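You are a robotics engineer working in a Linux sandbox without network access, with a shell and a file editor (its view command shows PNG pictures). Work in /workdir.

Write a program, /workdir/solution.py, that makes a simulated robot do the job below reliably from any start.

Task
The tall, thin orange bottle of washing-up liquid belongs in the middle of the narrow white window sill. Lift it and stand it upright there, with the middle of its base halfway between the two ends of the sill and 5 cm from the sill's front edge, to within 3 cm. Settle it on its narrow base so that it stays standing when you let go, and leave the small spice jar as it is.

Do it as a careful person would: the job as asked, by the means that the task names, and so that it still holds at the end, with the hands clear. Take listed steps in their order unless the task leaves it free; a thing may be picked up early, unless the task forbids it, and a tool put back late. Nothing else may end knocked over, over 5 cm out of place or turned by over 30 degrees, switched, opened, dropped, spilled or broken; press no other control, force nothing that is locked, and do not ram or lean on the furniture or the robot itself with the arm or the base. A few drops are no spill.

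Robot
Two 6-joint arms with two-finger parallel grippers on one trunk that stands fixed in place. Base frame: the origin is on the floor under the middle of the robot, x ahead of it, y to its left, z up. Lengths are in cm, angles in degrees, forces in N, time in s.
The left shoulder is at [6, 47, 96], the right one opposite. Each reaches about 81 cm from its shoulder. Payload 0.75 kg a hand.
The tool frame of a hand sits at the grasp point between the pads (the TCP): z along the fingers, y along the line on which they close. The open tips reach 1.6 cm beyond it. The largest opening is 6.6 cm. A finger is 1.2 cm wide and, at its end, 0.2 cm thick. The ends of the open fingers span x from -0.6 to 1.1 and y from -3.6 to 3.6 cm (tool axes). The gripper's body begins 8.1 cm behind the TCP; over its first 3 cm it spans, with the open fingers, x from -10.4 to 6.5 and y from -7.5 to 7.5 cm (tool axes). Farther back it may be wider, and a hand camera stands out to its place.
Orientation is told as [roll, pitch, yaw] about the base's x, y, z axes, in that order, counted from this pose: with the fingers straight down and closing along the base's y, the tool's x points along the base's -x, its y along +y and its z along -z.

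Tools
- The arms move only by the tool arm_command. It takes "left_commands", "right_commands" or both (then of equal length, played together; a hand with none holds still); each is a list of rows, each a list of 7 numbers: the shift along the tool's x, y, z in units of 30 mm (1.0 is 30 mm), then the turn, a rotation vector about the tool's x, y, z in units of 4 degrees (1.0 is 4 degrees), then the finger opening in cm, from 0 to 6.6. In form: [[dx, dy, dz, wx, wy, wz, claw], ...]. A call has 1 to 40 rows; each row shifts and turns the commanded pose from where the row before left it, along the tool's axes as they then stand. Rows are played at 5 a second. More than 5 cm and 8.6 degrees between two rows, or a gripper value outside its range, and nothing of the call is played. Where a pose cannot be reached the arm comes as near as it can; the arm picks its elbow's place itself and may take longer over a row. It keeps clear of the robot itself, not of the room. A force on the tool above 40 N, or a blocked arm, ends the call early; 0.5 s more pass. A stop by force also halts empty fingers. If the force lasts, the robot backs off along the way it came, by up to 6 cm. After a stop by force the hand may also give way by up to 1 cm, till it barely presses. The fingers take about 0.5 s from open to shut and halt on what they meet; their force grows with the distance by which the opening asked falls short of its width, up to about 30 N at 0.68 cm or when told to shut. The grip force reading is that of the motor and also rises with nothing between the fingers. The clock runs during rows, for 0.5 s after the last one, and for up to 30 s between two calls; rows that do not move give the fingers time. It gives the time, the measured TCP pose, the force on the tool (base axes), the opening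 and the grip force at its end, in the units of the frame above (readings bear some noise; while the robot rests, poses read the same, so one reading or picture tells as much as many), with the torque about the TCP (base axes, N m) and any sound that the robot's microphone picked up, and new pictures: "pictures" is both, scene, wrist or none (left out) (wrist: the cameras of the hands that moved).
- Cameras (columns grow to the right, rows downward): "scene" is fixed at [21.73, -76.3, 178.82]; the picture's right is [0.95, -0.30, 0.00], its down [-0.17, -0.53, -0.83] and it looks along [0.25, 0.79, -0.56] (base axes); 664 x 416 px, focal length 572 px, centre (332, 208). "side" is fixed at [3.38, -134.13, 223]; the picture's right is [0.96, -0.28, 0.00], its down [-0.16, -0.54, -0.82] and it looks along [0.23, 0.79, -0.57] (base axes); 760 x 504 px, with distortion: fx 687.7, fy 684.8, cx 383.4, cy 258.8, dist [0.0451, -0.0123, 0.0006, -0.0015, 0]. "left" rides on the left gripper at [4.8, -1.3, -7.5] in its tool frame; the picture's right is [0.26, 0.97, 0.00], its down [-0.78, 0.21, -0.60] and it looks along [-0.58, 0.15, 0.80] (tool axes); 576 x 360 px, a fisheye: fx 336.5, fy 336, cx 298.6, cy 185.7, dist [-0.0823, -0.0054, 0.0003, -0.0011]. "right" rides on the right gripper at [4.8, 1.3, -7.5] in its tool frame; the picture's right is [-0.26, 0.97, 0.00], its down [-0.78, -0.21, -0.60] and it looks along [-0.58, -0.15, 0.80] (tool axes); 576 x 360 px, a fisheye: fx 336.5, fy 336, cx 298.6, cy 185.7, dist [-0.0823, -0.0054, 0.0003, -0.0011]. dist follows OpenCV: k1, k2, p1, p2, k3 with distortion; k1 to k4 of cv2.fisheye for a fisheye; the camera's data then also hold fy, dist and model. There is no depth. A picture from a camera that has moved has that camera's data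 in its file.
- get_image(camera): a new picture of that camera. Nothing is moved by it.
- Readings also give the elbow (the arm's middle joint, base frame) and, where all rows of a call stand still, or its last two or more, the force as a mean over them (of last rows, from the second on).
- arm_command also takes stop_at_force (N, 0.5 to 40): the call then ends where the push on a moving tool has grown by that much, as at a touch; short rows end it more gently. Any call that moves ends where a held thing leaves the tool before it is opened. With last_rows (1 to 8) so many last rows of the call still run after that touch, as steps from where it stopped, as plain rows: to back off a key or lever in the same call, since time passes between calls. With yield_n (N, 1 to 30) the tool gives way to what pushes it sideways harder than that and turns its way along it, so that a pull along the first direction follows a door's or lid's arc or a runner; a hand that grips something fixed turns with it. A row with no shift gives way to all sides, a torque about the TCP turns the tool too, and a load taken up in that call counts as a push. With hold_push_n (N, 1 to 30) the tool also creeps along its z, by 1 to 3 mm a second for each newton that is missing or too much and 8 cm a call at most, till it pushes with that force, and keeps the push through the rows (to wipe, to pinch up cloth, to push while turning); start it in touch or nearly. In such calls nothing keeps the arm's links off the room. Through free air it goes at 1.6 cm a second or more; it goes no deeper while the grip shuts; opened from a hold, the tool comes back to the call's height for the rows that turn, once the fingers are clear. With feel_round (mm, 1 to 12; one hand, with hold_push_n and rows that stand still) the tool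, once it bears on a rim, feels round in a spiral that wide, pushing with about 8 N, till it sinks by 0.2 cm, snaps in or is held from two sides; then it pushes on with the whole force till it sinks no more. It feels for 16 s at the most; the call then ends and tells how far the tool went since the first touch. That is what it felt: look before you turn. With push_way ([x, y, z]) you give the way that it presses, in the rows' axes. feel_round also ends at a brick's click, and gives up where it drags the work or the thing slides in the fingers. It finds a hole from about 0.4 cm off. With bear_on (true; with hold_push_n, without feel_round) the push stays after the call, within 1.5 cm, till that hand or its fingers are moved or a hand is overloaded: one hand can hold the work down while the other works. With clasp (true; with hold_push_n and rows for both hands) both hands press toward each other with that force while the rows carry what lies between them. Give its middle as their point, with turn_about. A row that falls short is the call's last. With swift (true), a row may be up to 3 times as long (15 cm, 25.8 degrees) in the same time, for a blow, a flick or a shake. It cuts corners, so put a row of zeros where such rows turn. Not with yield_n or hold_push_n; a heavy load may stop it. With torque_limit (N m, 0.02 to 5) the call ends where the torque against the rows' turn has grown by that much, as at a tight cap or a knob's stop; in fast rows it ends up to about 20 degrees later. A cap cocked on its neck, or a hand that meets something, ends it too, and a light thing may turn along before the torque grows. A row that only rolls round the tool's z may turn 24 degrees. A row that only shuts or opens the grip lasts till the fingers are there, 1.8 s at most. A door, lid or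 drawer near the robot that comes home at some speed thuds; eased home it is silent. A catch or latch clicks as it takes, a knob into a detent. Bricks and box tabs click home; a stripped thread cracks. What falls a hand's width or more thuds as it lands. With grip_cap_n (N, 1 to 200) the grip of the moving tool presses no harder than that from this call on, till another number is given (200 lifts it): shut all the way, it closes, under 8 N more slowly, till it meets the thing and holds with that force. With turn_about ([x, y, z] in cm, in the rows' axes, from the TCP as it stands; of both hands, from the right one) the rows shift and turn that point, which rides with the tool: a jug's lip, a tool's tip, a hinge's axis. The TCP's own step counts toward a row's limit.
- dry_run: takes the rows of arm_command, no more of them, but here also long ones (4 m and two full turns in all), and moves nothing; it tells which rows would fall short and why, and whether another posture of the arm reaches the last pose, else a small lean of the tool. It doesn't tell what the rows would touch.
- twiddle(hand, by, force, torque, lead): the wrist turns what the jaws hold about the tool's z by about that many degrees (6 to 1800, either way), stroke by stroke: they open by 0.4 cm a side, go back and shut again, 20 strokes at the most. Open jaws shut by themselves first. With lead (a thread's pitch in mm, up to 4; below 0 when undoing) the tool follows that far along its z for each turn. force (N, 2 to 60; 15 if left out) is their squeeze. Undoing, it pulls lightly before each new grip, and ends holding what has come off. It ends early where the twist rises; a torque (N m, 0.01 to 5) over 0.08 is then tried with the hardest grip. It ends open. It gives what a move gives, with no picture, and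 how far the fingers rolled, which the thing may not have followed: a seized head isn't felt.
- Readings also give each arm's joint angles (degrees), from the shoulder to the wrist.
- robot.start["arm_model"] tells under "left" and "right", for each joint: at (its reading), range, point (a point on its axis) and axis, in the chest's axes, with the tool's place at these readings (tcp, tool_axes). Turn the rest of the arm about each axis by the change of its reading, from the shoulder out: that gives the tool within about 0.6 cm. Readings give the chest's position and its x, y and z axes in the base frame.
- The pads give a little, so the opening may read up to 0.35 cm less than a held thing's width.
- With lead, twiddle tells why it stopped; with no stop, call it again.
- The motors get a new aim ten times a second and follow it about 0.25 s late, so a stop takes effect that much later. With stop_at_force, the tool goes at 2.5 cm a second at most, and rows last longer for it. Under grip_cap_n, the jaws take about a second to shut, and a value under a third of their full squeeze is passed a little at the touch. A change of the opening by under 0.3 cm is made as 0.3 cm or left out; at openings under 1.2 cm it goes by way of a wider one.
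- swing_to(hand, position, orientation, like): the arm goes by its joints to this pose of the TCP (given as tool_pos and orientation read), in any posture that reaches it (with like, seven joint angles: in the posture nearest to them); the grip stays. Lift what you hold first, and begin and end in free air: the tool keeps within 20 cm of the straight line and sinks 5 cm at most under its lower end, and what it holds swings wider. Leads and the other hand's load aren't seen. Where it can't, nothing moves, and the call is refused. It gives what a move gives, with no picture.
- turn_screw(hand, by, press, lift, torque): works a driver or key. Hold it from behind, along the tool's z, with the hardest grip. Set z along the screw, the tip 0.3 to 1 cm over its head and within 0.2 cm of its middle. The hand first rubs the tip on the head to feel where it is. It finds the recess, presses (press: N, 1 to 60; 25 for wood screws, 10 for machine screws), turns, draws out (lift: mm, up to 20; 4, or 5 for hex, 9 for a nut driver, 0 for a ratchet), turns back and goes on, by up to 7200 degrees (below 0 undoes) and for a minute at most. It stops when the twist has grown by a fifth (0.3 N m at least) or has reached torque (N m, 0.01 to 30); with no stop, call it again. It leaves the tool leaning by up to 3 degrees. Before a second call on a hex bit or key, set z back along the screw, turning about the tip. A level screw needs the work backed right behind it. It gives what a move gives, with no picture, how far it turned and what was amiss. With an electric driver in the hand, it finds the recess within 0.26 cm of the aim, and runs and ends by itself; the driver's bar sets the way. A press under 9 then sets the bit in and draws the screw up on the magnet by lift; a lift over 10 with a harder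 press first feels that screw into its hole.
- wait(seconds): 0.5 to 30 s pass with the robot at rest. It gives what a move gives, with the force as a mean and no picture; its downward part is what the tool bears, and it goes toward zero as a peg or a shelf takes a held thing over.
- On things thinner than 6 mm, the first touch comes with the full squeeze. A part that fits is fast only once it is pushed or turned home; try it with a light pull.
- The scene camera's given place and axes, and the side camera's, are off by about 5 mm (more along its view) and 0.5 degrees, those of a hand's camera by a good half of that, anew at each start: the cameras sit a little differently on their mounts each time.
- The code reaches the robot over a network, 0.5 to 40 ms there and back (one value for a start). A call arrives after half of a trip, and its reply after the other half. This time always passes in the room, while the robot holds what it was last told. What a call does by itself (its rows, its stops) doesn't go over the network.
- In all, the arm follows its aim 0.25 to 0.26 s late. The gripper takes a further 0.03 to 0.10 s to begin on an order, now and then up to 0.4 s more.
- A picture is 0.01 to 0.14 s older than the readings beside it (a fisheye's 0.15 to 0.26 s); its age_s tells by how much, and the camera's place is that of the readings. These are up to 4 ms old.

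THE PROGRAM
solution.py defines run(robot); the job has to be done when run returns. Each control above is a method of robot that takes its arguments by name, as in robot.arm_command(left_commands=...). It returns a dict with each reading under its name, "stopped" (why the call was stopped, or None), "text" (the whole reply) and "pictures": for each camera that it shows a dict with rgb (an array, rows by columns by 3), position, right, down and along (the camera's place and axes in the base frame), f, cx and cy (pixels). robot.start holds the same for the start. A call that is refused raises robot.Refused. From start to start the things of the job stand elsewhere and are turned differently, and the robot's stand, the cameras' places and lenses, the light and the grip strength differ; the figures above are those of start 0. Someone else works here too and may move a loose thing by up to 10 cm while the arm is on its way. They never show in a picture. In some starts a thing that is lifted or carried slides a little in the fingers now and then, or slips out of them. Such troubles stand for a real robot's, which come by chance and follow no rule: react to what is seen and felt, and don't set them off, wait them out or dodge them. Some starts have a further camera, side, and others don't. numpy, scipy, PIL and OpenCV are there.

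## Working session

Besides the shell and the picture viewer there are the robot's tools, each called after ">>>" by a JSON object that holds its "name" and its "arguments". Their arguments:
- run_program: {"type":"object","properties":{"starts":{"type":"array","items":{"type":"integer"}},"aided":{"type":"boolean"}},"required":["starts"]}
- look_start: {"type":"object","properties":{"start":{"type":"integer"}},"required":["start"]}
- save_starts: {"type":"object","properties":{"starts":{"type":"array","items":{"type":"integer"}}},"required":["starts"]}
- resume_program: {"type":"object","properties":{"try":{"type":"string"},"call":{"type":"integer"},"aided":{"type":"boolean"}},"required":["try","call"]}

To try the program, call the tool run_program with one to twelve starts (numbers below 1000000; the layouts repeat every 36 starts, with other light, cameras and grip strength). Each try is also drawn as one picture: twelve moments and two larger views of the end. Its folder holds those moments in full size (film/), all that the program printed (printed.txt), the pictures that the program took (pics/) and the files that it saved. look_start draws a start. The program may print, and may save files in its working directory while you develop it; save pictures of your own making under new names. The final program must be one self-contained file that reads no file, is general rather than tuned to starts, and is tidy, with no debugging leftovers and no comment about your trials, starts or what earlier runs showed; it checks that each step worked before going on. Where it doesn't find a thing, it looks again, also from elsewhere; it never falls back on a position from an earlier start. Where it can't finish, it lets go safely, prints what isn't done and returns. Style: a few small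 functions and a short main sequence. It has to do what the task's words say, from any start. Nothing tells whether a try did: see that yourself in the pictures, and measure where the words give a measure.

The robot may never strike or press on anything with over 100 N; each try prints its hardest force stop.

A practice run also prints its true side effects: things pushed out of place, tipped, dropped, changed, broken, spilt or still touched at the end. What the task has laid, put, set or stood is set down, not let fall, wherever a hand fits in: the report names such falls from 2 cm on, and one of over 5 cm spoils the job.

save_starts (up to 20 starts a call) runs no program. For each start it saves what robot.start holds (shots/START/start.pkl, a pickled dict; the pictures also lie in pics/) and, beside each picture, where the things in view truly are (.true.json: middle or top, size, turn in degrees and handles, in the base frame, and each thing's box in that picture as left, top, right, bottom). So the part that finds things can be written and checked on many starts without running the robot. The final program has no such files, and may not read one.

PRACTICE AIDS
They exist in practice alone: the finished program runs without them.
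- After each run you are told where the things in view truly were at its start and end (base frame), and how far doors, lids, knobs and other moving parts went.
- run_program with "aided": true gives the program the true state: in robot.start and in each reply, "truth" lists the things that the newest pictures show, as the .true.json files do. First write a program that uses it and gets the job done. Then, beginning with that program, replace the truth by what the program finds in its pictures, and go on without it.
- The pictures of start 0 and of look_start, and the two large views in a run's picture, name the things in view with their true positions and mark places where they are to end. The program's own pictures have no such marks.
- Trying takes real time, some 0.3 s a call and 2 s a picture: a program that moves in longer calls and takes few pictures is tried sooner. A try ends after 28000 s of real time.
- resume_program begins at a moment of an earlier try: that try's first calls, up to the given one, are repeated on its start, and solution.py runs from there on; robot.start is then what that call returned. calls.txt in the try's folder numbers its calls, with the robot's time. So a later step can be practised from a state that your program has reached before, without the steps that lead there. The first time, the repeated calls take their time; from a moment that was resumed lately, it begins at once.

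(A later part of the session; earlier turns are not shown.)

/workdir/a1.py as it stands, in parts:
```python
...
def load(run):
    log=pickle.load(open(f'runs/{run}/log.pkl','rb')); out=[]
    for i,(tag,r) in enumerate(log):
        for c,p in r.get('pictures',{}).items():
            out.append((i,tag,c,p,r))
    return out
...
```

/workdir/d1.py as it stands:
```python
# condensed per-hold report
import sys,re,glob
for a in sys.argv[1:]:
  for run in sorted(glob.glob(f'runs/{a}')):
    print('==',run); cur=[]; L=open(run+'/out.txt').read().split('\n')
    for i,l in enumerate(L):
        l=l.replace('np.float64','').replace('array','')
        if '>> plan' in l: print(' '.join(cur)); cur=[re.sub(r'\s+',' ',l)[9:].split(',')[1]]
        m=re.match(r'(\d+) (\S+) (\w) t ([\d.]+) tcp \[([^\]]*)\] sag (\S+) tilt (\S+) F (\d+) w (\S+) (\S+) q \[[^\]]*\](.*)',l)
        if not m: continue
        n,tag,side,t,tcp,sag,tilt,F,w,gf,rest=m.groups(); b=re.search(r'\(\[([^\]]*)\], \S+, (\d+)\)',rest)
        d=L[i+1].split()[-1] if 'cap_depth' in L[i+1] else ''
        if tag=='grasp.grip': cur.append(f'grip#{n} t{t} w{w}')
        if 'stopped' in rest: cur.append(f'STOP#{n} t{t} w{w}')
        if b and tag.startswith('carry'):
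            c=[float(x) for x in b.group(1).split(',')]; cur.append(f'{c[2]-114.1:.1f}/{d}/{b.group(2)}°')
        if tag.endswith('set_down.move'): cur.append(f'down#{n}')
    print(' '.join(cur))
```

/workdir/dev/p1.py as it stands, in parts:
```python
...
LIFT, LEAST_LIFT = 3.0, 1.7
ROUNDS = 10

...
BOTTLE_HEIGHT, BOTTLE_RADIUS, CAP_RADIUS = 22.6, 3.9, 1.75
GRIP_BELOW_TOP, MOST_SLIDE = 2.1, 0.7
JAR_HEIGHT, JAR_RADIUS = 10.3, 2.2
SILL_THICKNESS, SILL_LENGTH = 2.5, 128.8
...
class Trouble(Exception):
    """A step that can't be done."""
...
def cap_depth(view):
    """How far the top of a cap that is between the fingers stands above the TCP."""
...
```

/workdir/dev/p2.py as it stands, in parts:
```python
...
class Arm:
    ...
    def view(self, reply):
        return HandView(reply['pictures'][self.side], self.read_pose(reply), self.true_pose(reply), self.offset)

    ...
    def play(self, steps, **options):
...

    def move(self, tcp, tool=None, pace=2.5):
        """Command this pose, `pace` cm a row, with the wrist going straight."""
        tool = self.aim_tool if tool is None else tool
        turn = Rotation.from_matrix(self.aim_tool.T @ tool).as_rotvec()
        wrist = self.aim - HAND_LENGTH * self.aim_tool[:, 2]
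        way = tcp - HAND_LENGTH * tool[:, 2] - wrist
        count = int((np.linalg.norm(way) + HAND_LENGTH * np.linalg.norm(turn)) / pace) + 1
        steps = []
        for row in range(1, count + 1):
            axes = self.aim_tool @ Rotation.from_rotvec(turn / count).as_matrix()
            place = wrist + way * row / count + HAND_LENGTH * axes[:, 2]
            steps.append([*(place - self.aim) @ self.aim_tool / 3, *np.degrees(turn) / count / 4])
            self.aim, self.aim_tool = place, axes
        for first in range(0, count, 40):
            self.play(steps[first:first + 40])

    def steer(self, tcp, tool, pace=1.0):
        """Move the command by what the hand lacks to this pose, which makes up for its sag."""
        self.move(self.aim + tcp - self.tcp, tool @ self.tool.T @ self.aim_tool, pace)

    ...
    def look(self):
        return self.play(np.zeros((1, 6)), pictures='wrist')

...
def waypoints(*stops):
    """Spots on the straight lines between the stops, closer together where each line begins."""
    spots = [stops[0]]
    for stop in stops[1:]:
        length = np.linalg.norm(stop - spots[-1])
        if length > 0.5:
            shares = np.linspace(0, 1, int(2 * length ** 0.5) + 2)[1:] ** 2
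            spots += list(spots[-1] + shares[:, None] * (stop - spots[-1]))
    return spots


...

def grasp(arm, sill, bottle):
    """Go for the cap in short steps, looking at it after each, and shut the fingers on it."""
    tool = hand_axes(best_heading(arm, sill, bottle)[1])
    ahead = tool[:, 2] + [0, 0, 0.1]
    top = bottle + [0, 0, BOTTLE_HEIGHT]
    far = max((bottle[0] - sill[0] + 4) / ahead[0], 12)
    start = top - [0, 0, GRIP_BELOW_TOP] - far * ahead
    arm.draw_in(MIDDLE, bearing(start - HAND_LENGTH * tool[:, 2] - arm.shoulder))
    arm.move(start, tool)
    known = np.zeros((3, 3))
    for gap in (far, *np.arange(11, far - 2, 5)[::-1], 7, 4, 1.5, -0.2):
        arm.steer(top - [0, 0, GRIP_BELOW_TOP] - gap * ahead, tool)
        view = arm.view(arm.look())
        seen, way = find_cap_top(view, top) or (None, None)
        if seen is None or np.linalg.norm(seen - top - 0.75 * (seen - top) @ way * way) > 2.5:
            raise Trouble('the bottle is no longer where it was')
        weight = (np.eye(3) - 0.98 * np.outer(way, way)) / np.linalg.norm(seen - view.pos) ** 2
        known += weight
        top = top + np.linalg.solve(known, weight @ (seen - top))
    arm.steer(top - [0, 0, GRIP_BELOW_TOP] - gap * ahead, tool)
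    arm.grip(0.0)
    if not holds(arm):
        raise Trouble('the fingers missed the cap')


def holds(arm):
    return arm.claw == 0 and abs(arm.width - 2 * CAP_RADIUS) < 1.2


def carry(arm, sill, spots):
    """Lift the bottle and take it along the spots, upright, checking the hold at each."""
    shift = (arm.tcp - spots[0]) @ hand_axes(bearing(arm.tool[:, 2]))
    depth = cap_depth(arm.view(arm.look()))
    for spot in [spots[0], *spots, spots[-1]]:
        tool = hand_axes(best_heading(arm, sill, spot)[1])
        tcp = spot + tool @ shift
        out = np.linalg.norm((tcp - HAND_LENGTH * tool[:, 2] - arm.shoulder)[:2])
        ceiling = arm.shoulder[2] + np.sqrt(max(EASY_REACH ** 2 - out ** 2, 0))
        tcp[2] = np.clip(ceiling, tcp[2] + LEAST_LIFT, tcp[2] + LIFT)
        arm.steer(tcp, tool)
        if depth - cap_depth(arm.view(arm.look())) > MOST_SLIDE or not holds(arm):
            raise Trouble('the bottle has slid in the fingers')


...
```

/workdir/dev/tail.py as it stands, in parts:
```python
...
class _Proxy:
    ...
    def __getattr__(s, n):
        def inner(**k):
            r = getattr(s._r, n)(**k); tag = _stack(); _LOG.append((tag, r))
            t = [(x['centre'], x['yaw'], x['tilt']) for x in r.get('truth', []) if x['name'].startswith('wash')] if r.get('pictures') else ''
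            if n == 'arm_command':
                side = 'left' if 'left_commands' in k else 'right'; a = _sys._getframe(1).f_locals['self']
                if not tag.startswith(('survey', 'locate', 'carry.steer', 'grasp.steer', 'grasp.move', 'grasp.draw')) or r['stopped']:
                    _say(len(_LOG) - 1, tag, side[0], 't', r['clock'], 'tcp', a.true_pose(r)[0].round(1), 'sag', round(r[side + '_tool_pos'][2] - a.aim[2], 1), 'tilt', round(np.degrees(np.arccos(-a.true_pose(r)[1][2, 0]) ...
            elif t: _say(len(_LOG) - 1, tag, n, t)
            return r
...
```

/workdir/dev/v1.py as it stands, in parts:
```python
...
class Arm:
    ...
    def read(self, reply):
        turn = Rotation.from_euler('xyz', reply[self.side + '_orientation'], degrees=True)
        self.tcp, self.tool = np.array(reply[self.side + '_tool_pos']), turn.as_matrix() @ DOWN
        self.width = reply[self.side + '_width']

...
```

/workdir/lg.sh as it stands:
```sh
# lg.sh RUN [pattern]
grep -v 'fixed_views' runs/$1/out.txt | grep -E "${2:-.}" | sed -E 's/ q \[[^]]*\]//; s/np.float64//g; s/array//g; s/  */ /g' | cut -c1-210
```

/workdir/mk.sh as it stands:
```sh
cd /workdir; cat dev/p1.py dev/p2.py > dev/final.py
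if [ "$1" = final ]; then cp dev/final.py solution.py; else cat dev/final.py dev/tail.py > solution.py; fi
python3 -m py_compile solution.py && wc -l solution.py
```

View /workdir/runs/011_start5/film.png

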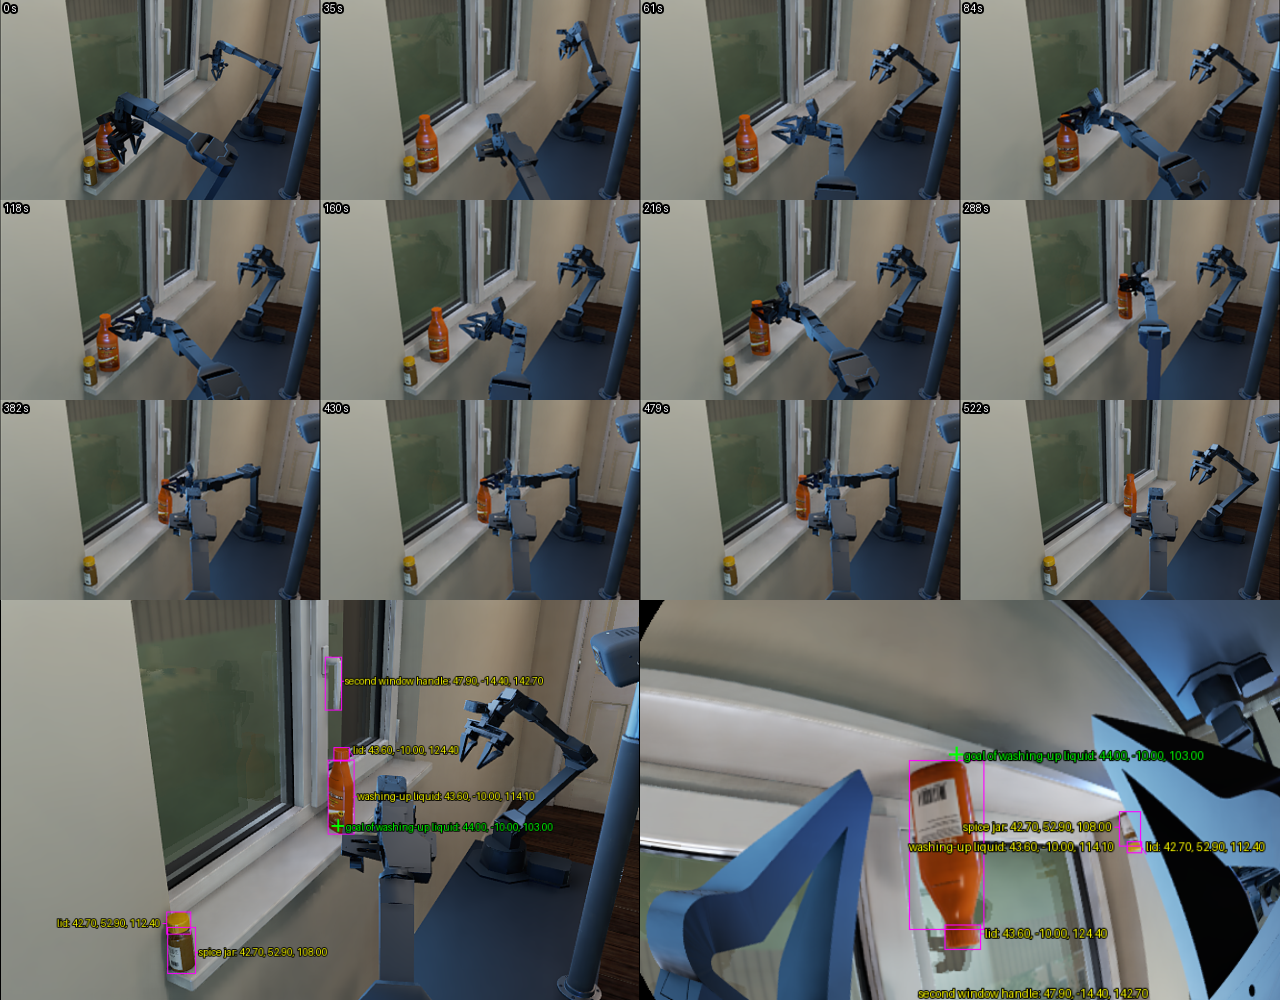

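```bash
cd /workdir && python3 - <<'EOF'
p1=open('dev/p1.py').read(); p2=open('dev/p2.py').read()
def rep(s,a,b):
    assert s.count(a)==1,(a,s.count(a)); return s.replace(a,b)
p1=rep(p1,"ROUNDS = 10","LONGEST_STEP = 4.0\nROUNDS = 25")
p2=rep(p2,"""    spots = [stops[0]]
    for stop in stops[1:]:
        length = np.linalg.norm(stop - spots[-1])
        if length > 0.5:
            shares = np.linspace(0, 1, int(2 * length ** 0.5) + 2)[1:] ** 2
            spots += list(spots[-1] + shares[:, None] * (stop - spots[-1]))
    return spots
""","""    marks = np.cumsum(np.minimum(0.5 * np.arange(1, 50), LONGEST_STEP))
    spots = [stops[0]]
    for stop in stops[1:]:
        start, length = spots[-1], np.linalg.norm(stop - spots[-1])
        if length > 0.3:
            spots += [start + mark / length * (stop - start) for mark in marks[marks < length]] + [stop]
    return spots
""")
p2=rep(p2,"def move(self, tcp, tool=None, pace=2.5):","def move(self, tcp, tool=None, pace=2.5, **options):")
p2=rep(p2,"""        for first in range(0, count, 40):
            self.play(steps[first:first + 40])
""","""        return [self.play(steps[first:first + 40], **options) for first in range(0, count, 40)][-1]
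""")
p2=rep(p2,"def steer(self, tcp, tool, pace=1.0):","def steer(self, tcp, tool, pace=1.0, **options):")
p2=rep(p2,"        self.move(self.aim + tcp - self.tcp, tool @ self.tool.T @ self.aim_tool, pace)","        return self.move(self.aim + tcp - self.tcp, tool @ self.tool.T @ self.aim_tool, pace, **options)")
p2=rep(p2,"""        arm.steer(tcp, tool)
        if depth - cap_depth(arm.view(arm.look())) > MOST_SLIDE or not holds(arm):
""","""        view = arm.view(arm.steer(tcp, tool, pictures='wrist'))
        if depth - cap_depth(view) > MOST_SLIDE or not holds(arm):
""")
open('dev/p1.py','w').write(p1); open('dev/p2.py','w').write(p2)
t=open('dev/tail.py').read()
t=rep(t,"'carry.steer', ","")
open('dev/tail.py','w').write(t)
EOF
sh mk.sh
```

```text
670 solution.py
```

>>> {"name": "run_program", "arguments": {"starts": [7,11,13,14,15,17,18,19,20,22,23,24], "aided": true}}

```text
start 7: the program ran to its end; ended at 173 s after 142 calls; force stops 0; side effects: none; picture: runs/012_start7/film.png
truly, at the start (base frame, cm): washing-up liquid middle [47.1, 23.4, 114.1], turned -93.0 degrees; fourth window sill top [45.0, -10.0, 103.0], turned -90.0 degrees; lid middle [43.0, 46.4, 112.4], turned 90.0 degrees; spice jar middle [43.0, 46.4, 108.0], turned 90.0 degrees; lid middle [47.1, 23.4, 124.4], turned -93.0 degrees
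truly, at the end (base frame, cm): washing-up liquid middle [43.7, -10.1, 114.1], turned -125.0 degrees; fourth window sill top [45.0, -10.0, 103.0], turned -90.0 degrees; lid middle [43.0, 46.4, 112.4], turned 90.0 degrees; lid middle [43.7, -10.1, 124.4], turned -125.0 degrees; spice jar middle [43.0, 46.4, 108.0], turned 90.0 degrees; second window handle middle [47.9, -14.4, 142.7], turned to 0.0 degrees (shut 0.0, open 90.0)
truly, parts that move: second window handle turns from 0 (shut) to 90 (open) degrees: 0 at the start, 0 to 0 on the way, 0 at the end
Done: the bottle stands 0.7 cm from its place.

start 11: the program ran to its end; ended at 119 s after 89 calls; force stops 0; side effects: none; picture: runs/012_start11/film.png
truly, at the start (base frame, cm): washing-up liquid middle [42.8, 10.1, 114.1], turned 60.0 degrees; fourth window sill top [40.0, -10.0, 103.0], turned -90.0 degrees; lid middle [38.0, 23.1, 112.4], turned 90.0 degrees; spice jar middle [38.0, 23.1, 108.0], turned 90.0 degrees; lid middle [42.8, 10.1, 124.4], turned 60.0 degrees; second window handle middle [42.9, -14.4, 142.7], turned to 0.0 degrees (shut 0.0, open 90.0)
truly, at the end (base frame, cm): washing-up liquid middle [38.7, -10.1, 114.1], turned 38.0 degrees; fourth window sill top [40.0, -10.0, 103.0], turned -90.0 degrees; lid middle [38.0, 23.1, 112.4], turned 90.0 degrees; spice jar middle [38.0, 23.1, 108.0], turned 90.0 degrees; lid middle [38.7, -10.1, 124.4], turned 38.0 degrees; second window handle middle [42.9, -14.4, 142.7], turned to 0.0 degrees (shut 0.0, open 90.0)
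truly, parts that move: second window handle turns from 0 (shut) to 90 (open) degrees: 0 at the start, 0 to 0 on the way, 0 at the end
Done: the bottle stands 0.2 cm from its place.

start 13: the program ran to its end; ended at 113 s after 90 calls; force stops 0; side effects: none; picture: runs/012_start13/film.png
truly, at the start (base frame, cm): washing-up liquid middle [42.1, 10.0, 114.1], turned -173.0 degrees; fourth window sill top [40.0, -10.0, 103.0], turned -90.0 degrees; lid middle [38.0, 28.1, 112.4], turned 90.0 degrees; spice jar middle [38.0, 28.1, 108.0], turned 90.0 degrees; lid middle [42.1, 10.0, 124.4], turned -173.0 degrees; second window handle middle [42.9, -14.4, 142.7], turned to 0.0 degrees (shut 0.0, open 90.0)
truly, at the end (base frame, cm): washing-up liquid middle [38.8, -10.1, 114.1], turned 168.0 degrees; fourth window sill top [40.0, -10.0, 103.0], turned -90.0 degrees; lid middle [38.0, 28.1, 112.4], turned 90.0 degrees; spice jar middle [38.0, 28.1, 108.0], turned 90.0 degrees; lid middle [38.8, -10.1, 124.4], turned 168.0 degrees; second window handle middle [42.9, -14.4, 142.7], turned to 0.0 degrees (shut 0.0, open 90.0)
truly, parts that move: second window handle turns from 0 (shut) to 90 (open) degrees: 0 at the start, 0 to 0 on the way, 0 at the end
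Done: the bottle stands 0.2 cm from its place.

start 14: the program ran to its end; ended at 180 s after 145 calls; force stops 0; side effects: none; picture: runs/012_start14/film.png
truly, at the start (base frame, cm): washing-up liquid middle [42.4, 13.4, 114.1], turned 137.0 degrees; fourth window sill top [45.0, -15.0, 103.0], turned -90.0 degrees; lid middle [43.0, 26.9, 112.4], turned 90.0 degrees; spice jar middle [43.0, 26.9, 108.0], turned 90.0 degrees; lid middle [42.4, 13.4, 124.4], turned 137.0 degrees; second window handle middle [47.9, -19.4, 142.7], turned to 0.0 degrees (shut 0.0, open 90.0)
truly, at the end (base frame, cm): washing-up liquid middle [44.0, -15.4, 114.1], turned 114.0 degrees; fourth window sill top [45.0, -15.0, 103.0], turned -90.0 degrees; lid middle [43.0, 26.9, 112.4], turned 90.0 degrees; lid middle [44.0, -15.4, 124.4], turned 114.0 degrees; spice jar middle [43.0, 26.9, 108.0], turned 90.0 degrees; second window handle middle [47.9, -19.4, 142.7], turned to 0.0 degrees (shut 0.0, open 90.0)
truly, parts that move: second window handle turns from 0 (shut) to 90 (open) degrees: 0 at the start, 0 to 0 on the way, 0 at the end
Done: the bottle stands 0.8 cm from its place.

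start 15: the program ran to its end; ended at 112 s after 85 calls; force stops 0; side effects: none; picture: runs/012_start15/film.png
truly, at the start (base frame, cm): washing-up liquid middle [46.3, 6.2, 114.1], turned -131.0 degrees; lid middle [43.0, 29.4, 112.4], turned 90.0 degrees; spice jar middle [43.0, 29.4, 108.0], turned 90.0 degrees; lid middle [46.3, 6.2, 124.4], turned -131.0 degrees
truly, at the end (base frame, cm): washing-up liquid middle [43.8, -5.2, 114.1], turned -139.0 degrees; fourth window sill top [45.0, -5.0, 103.0], turned -90.0 degrees; lid middle [43.0, 29.4, 112.4], turned 90.0 degrees; spice jar middle [43.0, 29.4, 108.0], turned 90.0 degrees; lid middle [43.8, -5.2, 124.4], turned -139.0 degrees
truly, parts that move: second window handle turns from 0 (shut) to 90 (open) degrees: 0 at the start, 0 to 0 on the way, 0 at the end
Done: the bottle stands 0.4 cm from its place.

start 17: the program ran to its end; ended at 180 s after 149 calls; force stops 0; side effects: none; picture: runs/012_start17/film.png
truly, at the start (base frame, cm): washing-up liquid middle [40.0, 26.1, 114.1], turned 31.0 degrees; fourth window sill top [40.0, -15.0, 103.0], turned -90.0 degrees; lid middle [38.0, 34.9, 112.4], turned 90.0 degrees; spice jar middle [38.0, 34.9, 108.0], turned 90.0 degrees; lid middle [40.0, 26.1, 124.4], turned 31.0 degrees; second window handle middle [42.9, -19.4, 142.7], turned to 0.0 degrees (shut 0.0, open 90.0)
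truly, at the end (base frame, cm): washing-up liquid middle [39.0, -14.9, 114.1], turned -4.0 degrees; fourth window sill top [40.0, -15.0, 103.0], turned -90.0 degrees; lid middle [38.0, 34.9, 112.4], turned 90.0 degrees; spice jar middle [38.0, 34.9, 108.0], turned 90.0 degrees; lid middle [39.0, -14.9, 124.4], turned -4.0 degrees; second window handle middle [42.9, -19.4, 142.7], turned to 0.0 degrees (shut 0.0, open 90.0)
truly, parts that move: second window handle turns from 0 (shut) to 90 (open) degrees: 0 at the start, 0 to 0 on the way, 0 at the end
Done: the bottle stands 0.3 cm from its place.

start 18: the program ran to its end; ended at 114 s after 89 calls; force stops 0; side effects: none; picture: runs/012_start18/film.png
truly, at the start (base frame, cm): washing-up liquid middle [42.8, -0.7, 114.1], turned 58.0 degrees; spice jar middle [43.0, 26.1, 108.0], turned 90.0 degrees
truly, at the end (base frame, cm): washing-up liquid middle [44.5, -9.7, 114.1], turned 48.0 degrees; fourth window sill top [45.0, -10.0, 103.0], turned -90.0 degrees; lid middle [43.0, 26.1, 112.4], turned 90.0 degrees; spice jar middle [43.0, 26.1, 108.0], turned 90.0 degrees; lid middle [44.5, -9.7, 124.4], turned 48.0 degrees; second window handle middle [47.9, -14.4, 142.7], turned to 0.0 degrees (shut 0.0, open 90.0)
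truly, parts that move: second window handle turns from 0 (shut) to 90 (open) degrees: 0 at the start, 0 to 0 on the way, 0 at the end
Done: the bottle stands 0.1 cm from its place.

start 19: the program ran to its end; ended at 174 s after 141 calls; force stops 0; side effects: none; picture: runs/012_start19/film.png
truly, at the start (base frame, cm): washing-up liquid middle [39.7, 13.8, 114.1], turned 58.0 degrees; fourth window sill top [40.0, -15.0, 103.0], turned -90.0 degrees; lid middle [38.0, 39.5, 112.4], turned 90.0 degrees; spice jar middle [38.0, 39.5, 108.0], turned 90.0 degrees; lid middle [39.7, 13.8, 124.4], turned 58.0 degrees; second window handle middle [42.9, -19.4, 142.7], turned to 0.0 degrees (shut 0.0, open 90.0)
truly, at the end (base frame, cm): washing-up liquid middle [39.2, -15.2, 114.1], turned 32.0 degrees; fourth window sill top [40.0, -15.0, 103.0], turned -90.0 degrees; lid middle [39.2, -15.2, 124.4], turned 32.0 degrees; lid middle [38.0, 39.5, 112.4], turned 90.0 degrees; spice jar middle [38.0, 39.5, 108.0], turned 90.0 degrees; second window handle middle [42.9, -19.4, 142.7], turned to 0.0 degrees (shut 0.0, open 90.0)
truly, parts that move: second window handle turns from 0 (shut) to 90 (open) degrees: 0 at the start, 0 to 0 on the way, 0 at the end
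Done: the bottle stands 0.3 cm from its place.

start 20: the program ran to its end; ended at 115 s after 91 calls; force stops 0; side effects: none; picture: runs/012_start20/film.png
truly, at the start (base frame, cm): washing-up liquid middle [48.2, 6.6, 114.1], turned -86.0 degrees; fourth window sill top [45.0, -5.0, 103.0], turned -90.0 degrees; lid middle [43.0, 36.2, 112.4], turned 90.0 degrees; spice jar middle [43.0, 36.2, 108.0], turned 90.0 degrees; lid middle [48.2, 6.6, 124.4], turned -86.0 degrees
truly, at the end (base frame, cm): washing-up liquid middle [44.3, -3.9, 114.1], turned -93.0 degrees; fourth window sill top [45.0, -5.0, 103.0], turned -90.0 degrees; lid middle [43.0, 36.2, 112.4], turned 90.0 degrees; spice jar middle [43.0, 36.2, 108.0], turned 90.0 degrees; lid middle [44.3, -3.9, 124.4], turned -93.0 degrees
truly, parts that move: second window handle turns from 0 (shut) to 90 (open) degrees: 0 at the start, 0 to 0 on the way, 0 at the end
Done: the bottle stands 0.8 cm from its place.

start 22: the program ran to its end; ended at 118 s after 91 calls; force stops 0; side effects: none; picture: runs/012_start22/film.png
truly, at the start (base frame, cm): washing-up liquid middle [37.8, -1.5, 114.1], turned 98.0 degrees; fourth window sill top [40.0, -10.0, 103.0], turned -90.0 degrees; lid middle [38.0, 20.3, 112.4], turned 90.0 degrees; spice jar middle [38.0, 20.3, 108.0], turned 90.0 degrees; second window handle middle [42.9, -14.4, 142.7], turned to 0.0 degrees (shut 0.0, open 90.0)
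truly, at the end (base frame, cm): washing-up liquid middle [39.4, -10.9, 114.1], turned 91.0 degrees; fourth window sill top [40.0, -10.0, 103.0], turned -90.0 degrees; lid middle [38.0, 20.3, 112.4], turned 90.0 degrees; spice jar middle [38.0, 20.3, 108.0], turned 90.0 degrees; lid middle [39.4, -10.9, 124.4], turned 91.0 degrees; second window handle middle [42.9, -14.4, 142.7], turned to 0.0 degrees (shut 0.0, open 90.0)
truly, parts that move: second window handle turns from 0 (shut) to 90 (open) degrees: 0 at the start, 0 to 0 on the way, 0 at the end
Done: the bottle stands 0.4 cm from its place.

start 23: the program ran to its end; ended at 112 s after 90 calls; force stops 0; side effects: none; picture: runs/012_start23/film.png
truly, at the start (base frame, cm): washing-up liquid middle [48.2, 7.4, 114.1], turned 163.0 degrees; fourth window sill top [45.0, -5.0, 103.0], turned -90.0 degrees; lid middle [43.0, 27.0, 112.4], turned 90.0 degrees; spice jar middle [43.0, 27.0, 108.0], turned 90.0 degrees; lid middle [48.2, 7.4, 124.4], turned 163.0 degrees
truly, at the end (base frame, cm): washing-up liquid middle [44.3, -5.0, 114.1], turned 153.0 degrees; fourth window sill top [45.0, -5.0, 103.0], turned -90.0 degrees; lid middle [43.0, 27.0, 112.4], turned 90.0 degrees; spice jar middle [43.0, 27.0, 108.0], turned 90.0 degrees; lid middle [44.3, -5.0, 124.4], turned 153.0 degrees
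truly, parts that move: second window handle turns from 0 (shut) to 90 (open) degrees: 0 at the start, 0 to 0 on the way, 0 at the end
Done: the bottle stands 0.1 cm from its place.

start 24: the program ran to its end; ended at 217 s after 174 calls; force stops 0; side effects: none; picture: runs/012_start24/film.png
truly, at the start (base frame, cm): washing-up liquid middle [48.5, 8.7, 114.1], turned 103.0 degrees; fourth window sill top [50.0, -20.0, 103.0], turned -90.0 degrees; lid middle [48.0, 39.1, 112.4], turned 90.0 degrees; spice jar middle [48.0, 39.1, 108.0], turned 90.0 degrees; second window handle middle [52.9, -24.4, 142.7], turned to 0.0 degrees (shut 0.0, open 90.0); lid middle [48.5, 8.7, 124.4], turned 103.0 degrees
truly, at the end (base frame, cm): washing-up liquid middle [49.2, -20.0, 114.1], turned 79.0 degrees; fourth window sill top [50.0, -20.0, 103.0], turned -90.0 degrees; lid middle [49.2, -20.0, 124.4], turned 79.0 degrees; lid middle [48.0, 39.1, 112.4], turned 90.0 degrees; spice jar middle [48.0, 39.1, 108.0], turned 90.0 degrees; second window handle middle [52.9, -24.4, 142.7], turned to 0.0 degrees (shut 0.0, open 90.0)
truly, parts that move: second window handle turns from 0 (shut) to 90 (open) degrees: 0 at the start, 0 to 0 on the way, 0 at the end
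Starting over: the bottle has slid in the fingers.
Done: the bottle stands 0.1 cm from its place.
```

```bash
cd /workdir; python3 d1.py '012_*' | grep -v '^$' | sed -E 's#/[0-9.-]+/#/#g; s/grip#[0-9]+ t[0-9.]+ //' | cut -c1-200; cat > d2.py <<'EOF'
import sys,glob,pickle,numpy as np
for a in sys.argv[1:]:
  for run in sorted(glob.glob(f'runs/{a}')):
    log=pickle.load(open(run+'/log.pkl','rb')); F=[]; moved=[]; last={}
    for i,(t,r) in enumerate(log):
        for s in ('left','right'):
            if s+'_force' in r: F.append((round(np.linalg.norm(r[s+'_force'])),s[0],t,i))
        if r.get('pictures') or i==0:
            for x in r.get('truth',[]):
                if x['name'].startswith(('wash','spice')):
                    c=np.array(x['centre'][:2])
                    if x['name'] in last and np.linalg.norm(c-last[x['name']][0])>0.3 and not t.startswith('carry') and not (x['name'].startswith('wash') and last[x['name']][1].startswith('carry')): moved.append((i,t,x['name'][:4],list(last[x['name']][0]),list(c)))
                    last[x['name']]=(c,t)
    print(run,max(F),moved)
EOF
python3 d2.py '011_*' '012_*' | cut -c1-300
```

```text
== runs/012_start11
 'left' w3.57 0.1/0° 1.8/2° 2.6/1° 2.7/1° 3.1/1° 3.1/1° 3.1/1° 4.0/0° 3.2/0° 2.9/1° 3.0/1° 3.0/1° 2.9/1° 2.9/1° 2.8/1° 2.9/1° down#79
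== runs/012_start13
 'left' w3.48 0.1/0° 2.2/1° 2.7/1° 2.7/1° 2.7/1° 2.8/1° 3.6/1° 3.8/1° 3.0/1° 3.1/1° 2.9/1° 2.9/1° 2.8/1° 1.6/1° 1.7/1° down#79
== runs/012_start14
 'left' w3.51 0.1/0° 2.2/1° 2.7/1° 3.5/0° 3.1/0° 3.2/0° 3.0/0° 3.1/0° 3.1/0° 3.1/0° 3.1/1° down#82
 'right' w3.42 0.1/0° 2.1/1° 2.9/1° 2.8/1° 1.9/2° 3.4/1° 3.2/1° 3.3/1° 3.3/1° 3.3/1° 3.0/1° 3.1/1° down#133
== runs/012_start15
 'left' w3.48 0.1/0° 2.0/1° 2.5/1° 2.5/0° 2.6/1° 2.6/1° 3.9/1° 4.3/2° 3.0/0° 3.1/1° 3.0/1° 2.7/0° 2.8/0° down#75
== runs/012_start17
 'left' w3.38 0.1/0° 2.3/1° 2.6/1° 3.1/0° 3.2/0° 3.1/0° 2.8/0° 3.1/0° 2.8/0° 2.9/0° 2.7/0° 2.7/1° 2.7/1° 2.8/0° down#85
 'right' w3.42 0.1/0° 2.1/1° 3.1/1° 2.6/1° 1.4/1° 3.3/0° 3.1/0° 3.4/1° 3.2/0° 3.3/0° 3.0/1° 3.1/1° down#137
== runs/012_start18
 'right' w3.46 0.1/0° 2.1/2° 3.0/1° 3.0/1° 1.0/2° 3.3/1° 3.0/1° 3.2/0° 3.2/1° 3.1/0° down#78
== runs/012_start19
 'left' w3.52 0.1/0° 2.0/1° 3.2/0° 3.4/0° 3.1/0° 2.9/0° 3.1/1° 3.0/0° 3.1/0° 3.2/0° 3.2/0° down#77
 'right' w3.5 0.1/0° 2.0/1° 2.4/1° 2.5/0° 2.7/1° 3.3/0° 3.1/0° 3.3/0° 3.3/0° 3.4/0° 3.1/0° 3.1/0° down#129
== runs/012_start20
 'left' w3.64 0.1/0° 1.9/1° 2.1/2° 2.2/2° 3.0/1° 3.1/1° 3.1/1° 3.7/1° 3.7/1° 2.9/2° 3.0/1° 2.9/1° 3.0/2° 3.3/1° down#80
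== runs/012_start22
 'right' w3.52 0.1/0° 2.0/1° 2.9/0° 2.6/1° 2.2/2° 3.2/0° 3.2/0° 3.2/1° 3.1/1° 3.1/1° down#80
== runs/012_start23
 'left' w3.49 0.1/0° 2.0/1° 2.5/1° 2.5/1° 2.3/1° 3.1/1° 3.0/0° 3.8/1° 3.7/1° 3.0/0° 2.9/0° 2.9/0° 2.8/0° 2.8/0° down#79
== runs/012_start24
 'left' w3.63 0.1/0° 0.1/1° down#62
 'left' w3.51 0.1/1° 2.2/1° 2.3/1° 2.9/0° 3.8/1° 3.0/0° 3.1/0° 3.0/0° 2.9/0° 2.9/0° down#108
 'right' w3.55 0.1/0° 2.0/1° 2.3/1° 1.7/1° 2.8/0° 3.3/0° 3.3/0° 3.3/0° 3.3/0° 3.5/0° 3.4/0° 3.3/0° 3.2/0° down#162
== runs/012_start7
 'left' w3.71 0.1/0° 2.0/1° 2.8/0° 2.4/2° 2.7/1° 2.6/1° 2.9/2° 3.0/2° 2.6/1° 2.4/1° 2.6/1° 2.6/1° 2.6/1° 2.5/1° 2.5/1° 2.5/1° down#81
 'right' w3.56 0.1/0° 1.7/2° 2.3/1° 2.5/1° 2.6/1° 3.1/1° 3.2/1° 3.2/1° 3.3/1° 3.2/1° down#130
runs/011_start0 (28, 'r', 'carry.steer.move', 218) []
runs/011_start12 (32, 'r', 'carry.steer.move', 72) []
runs/011_start3 (21, 'r', 'set_down.steer.move', 80) []
runs/011_start5 (25, 'r', 'carry.steer.move', 385) []
runs/012_start11 (30, 'l', 'carry.steer.move', 68) []
runs/012_start13 (28, 'l', 'carry.steer.move', 69) []
runs/012_start14 (25, 'r', 'carry.steer.move', 113) []
runs/012_start15 (31, 'l', 'carry.steer.move', 63) []
runs/012_start17 (24, 'r', 'carry.steer.move', 116) []
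runs/012_start18 (28, 'r', 'carry.steer.move', 59) []
runs/012_start19 (24, 'r', 'carry.steer.move', 105) []
runs/012_start20 (27, 'l', 'carry.steer.move', 69) []
runs/012_start22 (24, 'r', 'carry.steer.move', 59) []
runs/012_start23 (28, 'l', 'carry.steer.move', 69) []
runs/012_start24 (29, 'l', 'carry.steer.move', 97) []
runs/012_start7 (26, 'l', 'carry.steer.move', 70) []
```

```bash
cd /workdir && python3 - <<'EOF'
p1=open('dev/p1.py').read(); p2=open('dev/p2.py').read()
def rep(s,a,b):
    assert s.count(a)==1,(a,s.count(a)); return s.replace(a,b)
p1=rep(p1,"GRIP_BELOW_TOP, MOST_SLIDE = 2.1, 0.7\n","GRIP_BELOW_TOP, GRIP_LEEWAY = 2.1, 0.9\n")
p2=rep(p2,'''    if not holds(arm):
        raise Trouble('the fingers missed the cap')


def holds(arm):
    return arm.claw == 0 and abs(arm.width - 2 * CAP_RADIUS) < 1.2
''','''    if not holds_well(arm, arm.look()):
        raise Trouble('the fingers missed the cap')
''')
p2=rep(p2,'''def grasp(arm, sill, bottle):''','''def holds(arm):
    return arm.claw == 0 and abs(arm.width - 2 * CAP_RADIUS) < 1.2


def holds_well(arm, reply):
    """Whether the cap is held and the reply's picture shows it at the right depth in the fingers."""
    return holds(arm) and abs(cap_depth(arm.view(reply)) - GRIP_BELOW_TOP) < GRIP_LEEWAY


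def grasp(arm, sill, bottle):''')
p2=rep(p2,"    depth = cap_depth(arm.view(arm.look()))\n","")
p2=rep(p2,"""        view = arm.view(arm.steer(tcp, tool, pictures='wrist'))
        if depth - cap_depth(view) > MOST_SLIDE or not holds(arm):
""","""        if not holds_well(arm, arm.steer(tcp, tool, pictures='wrist')):
""")
open('dev/p1.py','w').write(p1); open('dev/p2.py','w').write(p2)
EOF
sh mk.sh; cat >> solution.py <<'EOF'
_loc=locate; _n=[0]
def locate(robot, arms, sill, near):
    b,j=_loc(robot,arms,sill,near); k=_n[0]; _n[0]+=1
    if k<4: return b+[[0,7,0],[4,-2,0],[-3,1,0],[2,2,0]][k],j
    if k==4 and abs(b[1]-sill[1])>16: return b,(b+sill+[5,0,0])/2
    return b,j
EOF
```

```text
673 solution.py
```

>>> {"name": "run_program", "arguments": {"starts": [11,30,6], "aided": true}}

```text
start 11: the program ran to its end; ended at 239 s after 168 calls; force stops 0; side effects: none; picture: runs/013_start11/film.png
truly, at the start (base frame, cm): washing-up liquid middle [42.8, 10.1, 114.1], turned 60.0 degrees; fourth window sill top [40.0, -10.0, 103.0], turned -90.0 degrees; lid middle [38.0, 23.1, 112.4], turned 90.0 degrees; spice jar middle [38.0, 23.1, 108.0], turned 90.0 degrees; lid middle [42.8, 10.1, 124.4], turned 60.0 degrees; second window handle middle [42.9, -14.4, 142.7], turned to 0.0 degrees (shut 0.0, open 90.0)
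truly, at the end (base frame, cm): washing-up liquid middle [38.3, -9.6, 114.1], turned 57.0 degrees; fourth window sill top [40.0, -10.0, 103.0], turned -90.0 degrees; lid middle [38.0, 23.1, 112.4], turned 90.0 degrees; spice jar middle [38.0, 23.1, 108.0], turned 90.0 degrees; lid middle [38.3, -9.6, 124.4], turned 57.0 degrees; second window handle middle [42.9, -14.4, 142.7], turned to 0.0 degrees (shut 0.0, open 90.0)
truly, parts that move: second window handle turns from 0 (shut) to 90 (open) degrees: 0 at the start, 0 to 0 on the way, 0 at the end; second window sash turns from 0 (shut) to 80 (open) degrees: 0 at the start, 0 to 0 on the way, 0 at the end
Starting over: the bottle is no longer where it was.
Starting over: the bottle is no longer where it was.
Starting over: the bottle is no longer where it was.
Done: the bottle stands 0.3 cm from its place.

start 30: the program ran to its end; ended at 262 s after 203 calls; force stops 0; side effects: none; picture: runs/013_start30/film.png
truly, at the start (base frame, cm): washing-up liquid middle [44.0, 5.8, 114.1], turned -160.0 degrees; fourth window sill top [45.0, -15.0, 103.0], turned -90.0 degrees; lid middle [43.0, 35.3, 112.4], turned 90.0 degrees; spice jar middle [43.0, 35.3, 108.0], turned 90.0 degrees; second window handle middle [47.9, -19.4, 142.7], turned to 0.0 degrees (shut 0.0, open 90.0); lid middle [44.0, 5.8, 124.4], turned -160.0 degrees
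truly, at the end (base frame, cm): washing-up liquid middle [44.6, -14.3, 114.1], turned 168.0 degrees; fourth window sill top [45.0, -15.0, 103.0], turned -90.0 degrees; lid middle [43.0, 35.3, 112.4], turned 90.0 degrees; spice jar middle [43.0, 35.3, 108.0], turned 90.0 degrees; lid middle [44.6, -14.3, 124.4], turned 168.0 degrees; second window handle middle [47.9, -19.4, 142.7], turned to 0.0 degrees (shut 0.0, open 90.0)
truly, parts that move: second window handle turns from 0 (shut) to 90 (open) degrees: 0 at the start, 0 to 0 on the way, 0 at the end
Starting over: the bottle is no longer where it was.
Starting over: the bottle is no longer where it was.
Starting over: the bottle has slid in the fingers.
Done: the bottle stands 0.6 cm from its place.

start 6: the program ran to its end; ended at 213 s after 165 calls; force stops 0; side effects: none; picture: runs/013_start6/film.png
truly, at the start (base frame, cm): washing-up liquid middle [45.5, 16.1, 114.1], turned -112.0 degrees; fourth window sill top [40.0, -10.0, 103.0], turned -90.0 degrees; lid middle [43.2, 35.0, 112.4], turned 90.0 degrees; spice jar middle [43.2, 35.0, 108.0], turned 90.0 degrees; lid middle [45.5, 16.1, 124.4], turned -112.0 degrees; second window handle middle [42.9, -14.4, 142.7], turned to 0.0 degrees (shut 0.0, open 90.0)
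truly, at the end (base frame, cm): washing-up liquid middle [33.7, -4.2, 11.2], turned 167.0 degrees; fourth window sill top [40.0, -10.0, 103.0], turned -90.0 degrees; lid middle [43.2, 35.0, 112.4], turned 90.0 degrees; spice jar middle [43.2, 35.0, 108.0], turned 90.0 degrees; second window handle middle [42.9, -14.4, 142.7], turned to 0.0 degrees (shut 0.0, open 90.0)
truly, parts that move: second window handle turns from 0 (shut) to 90 (open) degrees: 0 at the start, 0 to 0 on the way, 0 at the end
Starting over: the bottle is no longer where it was.
Starting over: the bottle is no longer where it was.
Not done: the bottle was not found standing on the sill.
```

```bash
cd /workdir && sh mk.sh; sh lg.sh 013_start6 | awk '/plan/{n++} n>=3' | head -70
```

```text
673 solution.py
 >> plan (0.07, 'left', ([ 42.55, 16.85, 102.5 ]), ([ 39.15, -10.3 , 102.5 ]), 14)
70 grasp.look l t 108.0 tcp [ 30.4 20. 121.2] sag -0.4 tilt 0.9 F 11 w 6.59 0 [([45.5, 16.1, 114.1], -112.0, 0)]
 >> find_cap_top (([ 46.55, 15.98, 125.45]), ([-4.36, 0.46, 16.65]))
72 grasp.look l t 111.5 tcp [ 39.7 18.5 122.4] sag -0.4 tilt 1.0 F 13 w 6.59 0 [([45.5, 16.1, 114.1], -112.0, 0)]
 >> find_cap_top (([ 46.07, 16.14, 125.62]), ([-3.29, -0.57, 6.71]))
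74 grasp.look l t 113.3 tcp [ 41.7 17.2 122.9] sag -0.3 tilt 0.3 F 13 w 6.59 0 [([45.5, 16.1, 114.1], -112.0, 0)]
 >> find_cap_top (([ 45.96, 16.22, 125.6 ]), ([-2.76, 0.2 , 4.36]))
76 grasp.look l t 115.2 tcp [ 44.4 16.5 123.1] sag -0.3 tilt 0.2 F 14 w 6.59 0 [([45.5, 16.1, 114.1], -112.0, 0)]
 >> find_cap_top (([ 46.27, 16.15, 125.98]), ([-2.86, 0.12, 1.89]))
78 grasp.look l t 116.9 tcp [ 46. 16.2 123.4] sag -0.3 tilt 0.2 F 15 w 6.59 0 [([45.5, 16.1, 114.1], -112.0, 0)]
 >> find_cap_top (([ 46.1 , 16.21, 125.9 ]), ([-2.53, 0.06, 0.05]))
80 grasp.grip l t 119.2 tcp [ 46.1 16.1 123.5] sag -0.2 tilt 0.3 F 6 w 3.59 33 
81 grasp.look l t 119.9 tcp [ 46.1 16.1 123.5] sag -0.2 tilt 0.3 F 6 w 3.57 33 [([45.5, 16.0, 114.2], -112.0, 0)]
 >> cap_depth 1.84
82 carry.steer.move l t 121.2 tcp [ 46.3 16.1 125.4] sag -1.4 tilt 0.8 F 19 w 3.57 33 [([45.6, 16.1, 116.0], -112.0, 1)]
 >> cap_depth 1.85
83 carry.steer.move l t 122.2 tcp [ 46.3 16.1 126.4] sag -1.5 tilt 0.6 F 18 w 3.57 33 [([45.6, 16.0, 117.0], -112.0, 1)]
 >> cap_depth 1.87
84 carry.steer.move l t 123.2 tcp [ 45.9 15.6 126.1] sag -1.9 tilt 0.3 F 17 w 3.57 33 [([45.2, 15.5, 116.7], -112.0, 1)]
 >> cap_depth 1.91
85 carry.steer.move l t 124.1 tcp [ 44.8 15.8 126.3] sag -2.1 tilt 0.3 F 19 w 3.57 33 [([44.1, 15.7, 117.0], -113.0, 1)]
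 >> cap_depth 1.91
86 carry.steer.move l t 124.8 tcp [ 44.6 15.5 126.2] sag -2.4 tilt 0.4 F 12 w 3.57 33 [([43.9, 15.5, 116.8], -114.0, 1)]
 >> cap_depth 1.89
87 carry.steer.move l t 125.9 tcp [ 44.1 15. 126.8] sag -2.1 tilt 0.4 F 13 w 3.57 32 [([43.5, 14.9, 117.5], -114.0, 1)]
 >> cap_depth 1.91
88 carry.steer.move l t 127.1 tcp [ 43.8 13.1 127.4] sag -1.2 tilt 1.1 F 18 w 3.57 32 [([43.2, 13.0, 118.0], -116.0, 0)]
 >> cap_depth 1.86
89 carry.steer.move l t 128.3 tcp [ 44.3 11. 126.5] sag -1.2 tilt 0.1 F 21 w 3.57 32 [([43.5, 11.0, 117.1], -117.0, 1)]
 >> cap_depth 1.9
90 carry.steer.move l t 129.4 tcp [ 44. 8.2 126.4] sag -1.3 tilt 0.2 F 22 w 3.57 32 [([43.2, 8.2, 117.0], -119.0, 2)]
 >> cap_depth 1.92
91 carry.steer.move l t 130.8 tcp [ 43.8 5. 126.4] sag -1.4 tilt 0.2 F 23 w 3.57 32 [([42.9, 5.1, 116.9], -122.0, 2)]
 >> cap_depth 1.91
92 carry.steer.move l t 132.2 tcp [ 43.4 1.3 126.5] sag -1.4 tilt 0.3 F 23 w 3.57 33 [([42.4, 1.5, 117.0], -124.0, 2)]
 >> cap_depth 1.88
93 carry.steer.move l t 133.8 tcp [ 42.9 -2.9 126.3] sag -1.7 tilt 0.3 F 26 w 3.57 32 [([41.9, -2.7, 116.7], -127.0, 2)]
 >> cap_depth 1.92
94 carry.steer.move l t 135.4 tcp [ 42.8 -6.8 126. ] sag -1.7 tilt 0.4 F 28 w 3.57 32 [([41.6, -6.6, 116.4], -129.0, 2)]
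 >> cap_depth 1.94
95 carry.steer.move l t 136.9 tcp [ 42.4 -10.9 125. ] sag -1.9 tilt 0.1 F 30 w 3.57 33 [([41.2, -10.7, 115.4], -133.0, 2)]
 >> cap_depth 1.99
96 carry.steer.move l t 138.5 tcp [ 41.7 -12.6 125.2] sag -1.9 tilt 0.3 F 26 w 3.57 33 [([40.4, -12.4, 115.4], -140.0, 3)]
 >> cap_depth 1.95
97 carry.steer.move l t 139.2 tcp [ 41.9 -12.7 125.2] sag -1.9 tilt 0.4 F 31 w 3.57 32 [([40.6, -12.4, 115.4], -140.0, 3)]
 >> cap_depth 1.94
98 set_down.steer.move l t 140.4 tcp [ 42.1 -12.8 124.6] sag -2.0 tilt 0.1 F 12 w 3.57 32 
99 set_down.steer.move l t 141.3 tcp [ 41.9 -12.9 124. ] sag -2.0 tilt 0.4 F 27 w 3.57 32 
100 set_down.steer.move l t 142.2 tcp [ 41.8 -12.7 124. ] sag -1.5 tilt 0.7 F 25 w 3.57 32 
101 set_down.steer.move l t 143.2 tcp [ 41.9 -12.5 124. ] sag -1.1 tilt 0.7 F 22 w 3.57 32 
102 set_down.steer.move l t 144.3 tcp [ 41.8 -12.4 123.9] sag -0.6 tilt 0.4 F 6 w 3.57 32 
103 set_down.steer.move l t 145.4 tcp [ 41.8 -12.4 124. ] sag -0.1 tilt 0.2 F 23 w 3.55 32 
104 set_down.steer.move l t 146.6 tcp [ 41.8 -12.6 124. ] sag 0.4 tilt 0.3 F 7 w 3.57 32 
105 set_down.move l t 147.3 tcp [ 41.8 -12.6 124. ] sag 0.0 tilt 0.5 F 6 w 3.55 32 
106 set_down.grip l t 148.2 tcp [ 41.8 -12.6 124. ] sag 0.0 tilt 0.5 F 5 w 3.57 20 
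107 set_down.grip l t 149.4 tcp [ 41.9 -12.7 123.9] sag -0.1 tilt 0.7 F 5 w 3.88 1 
108 set_down.grip l t 150.5 tcp [ 41.8 -12.7 123.6] sag -0.4 tilt 0.6 F 7 w 4.79 0 
109 clear_hand.grip l t 152.0 tcp [ 41.9 -12.7 123.5] sag -0.5 tilt 0.7 F 11 w 6.57 0 
110 clear_hand.move l t 156.0 tcp [ 29.9 -2.5 123.4] sag -1.4 tilt 2.2 F 18 w 6.57 0 
111 clear_hand.draw_in.move l t 160.9 tcp [ 11.3 29. 121. ] sag -0.5 tilt 51.0 F 10 w 6.57 0 
 >> find_lid (([ 34.64, 16.29, 102.5 ]), 0)
 >> find_lid (([ 34.12, 16.96, 102.5 ]), 0)
 >> find_lid (([ 34.8 , 16.78, 102.5 ]), 0)
 >> find_lid (([ 33.58, -19.1 , 102.5 ]), 0)
 >> find_lid (([ 48.56, -5.38, 102.5 ]), 0)
 >> find_lid (([ 47.52, 0.33, 102.5 ]), 0)
 >> find_lid (([ 49.53, -16.3 , 102.5 ]), 0)
 >> find_lid (([ 34.69, 16.19, 102.5 ]), 0)
```

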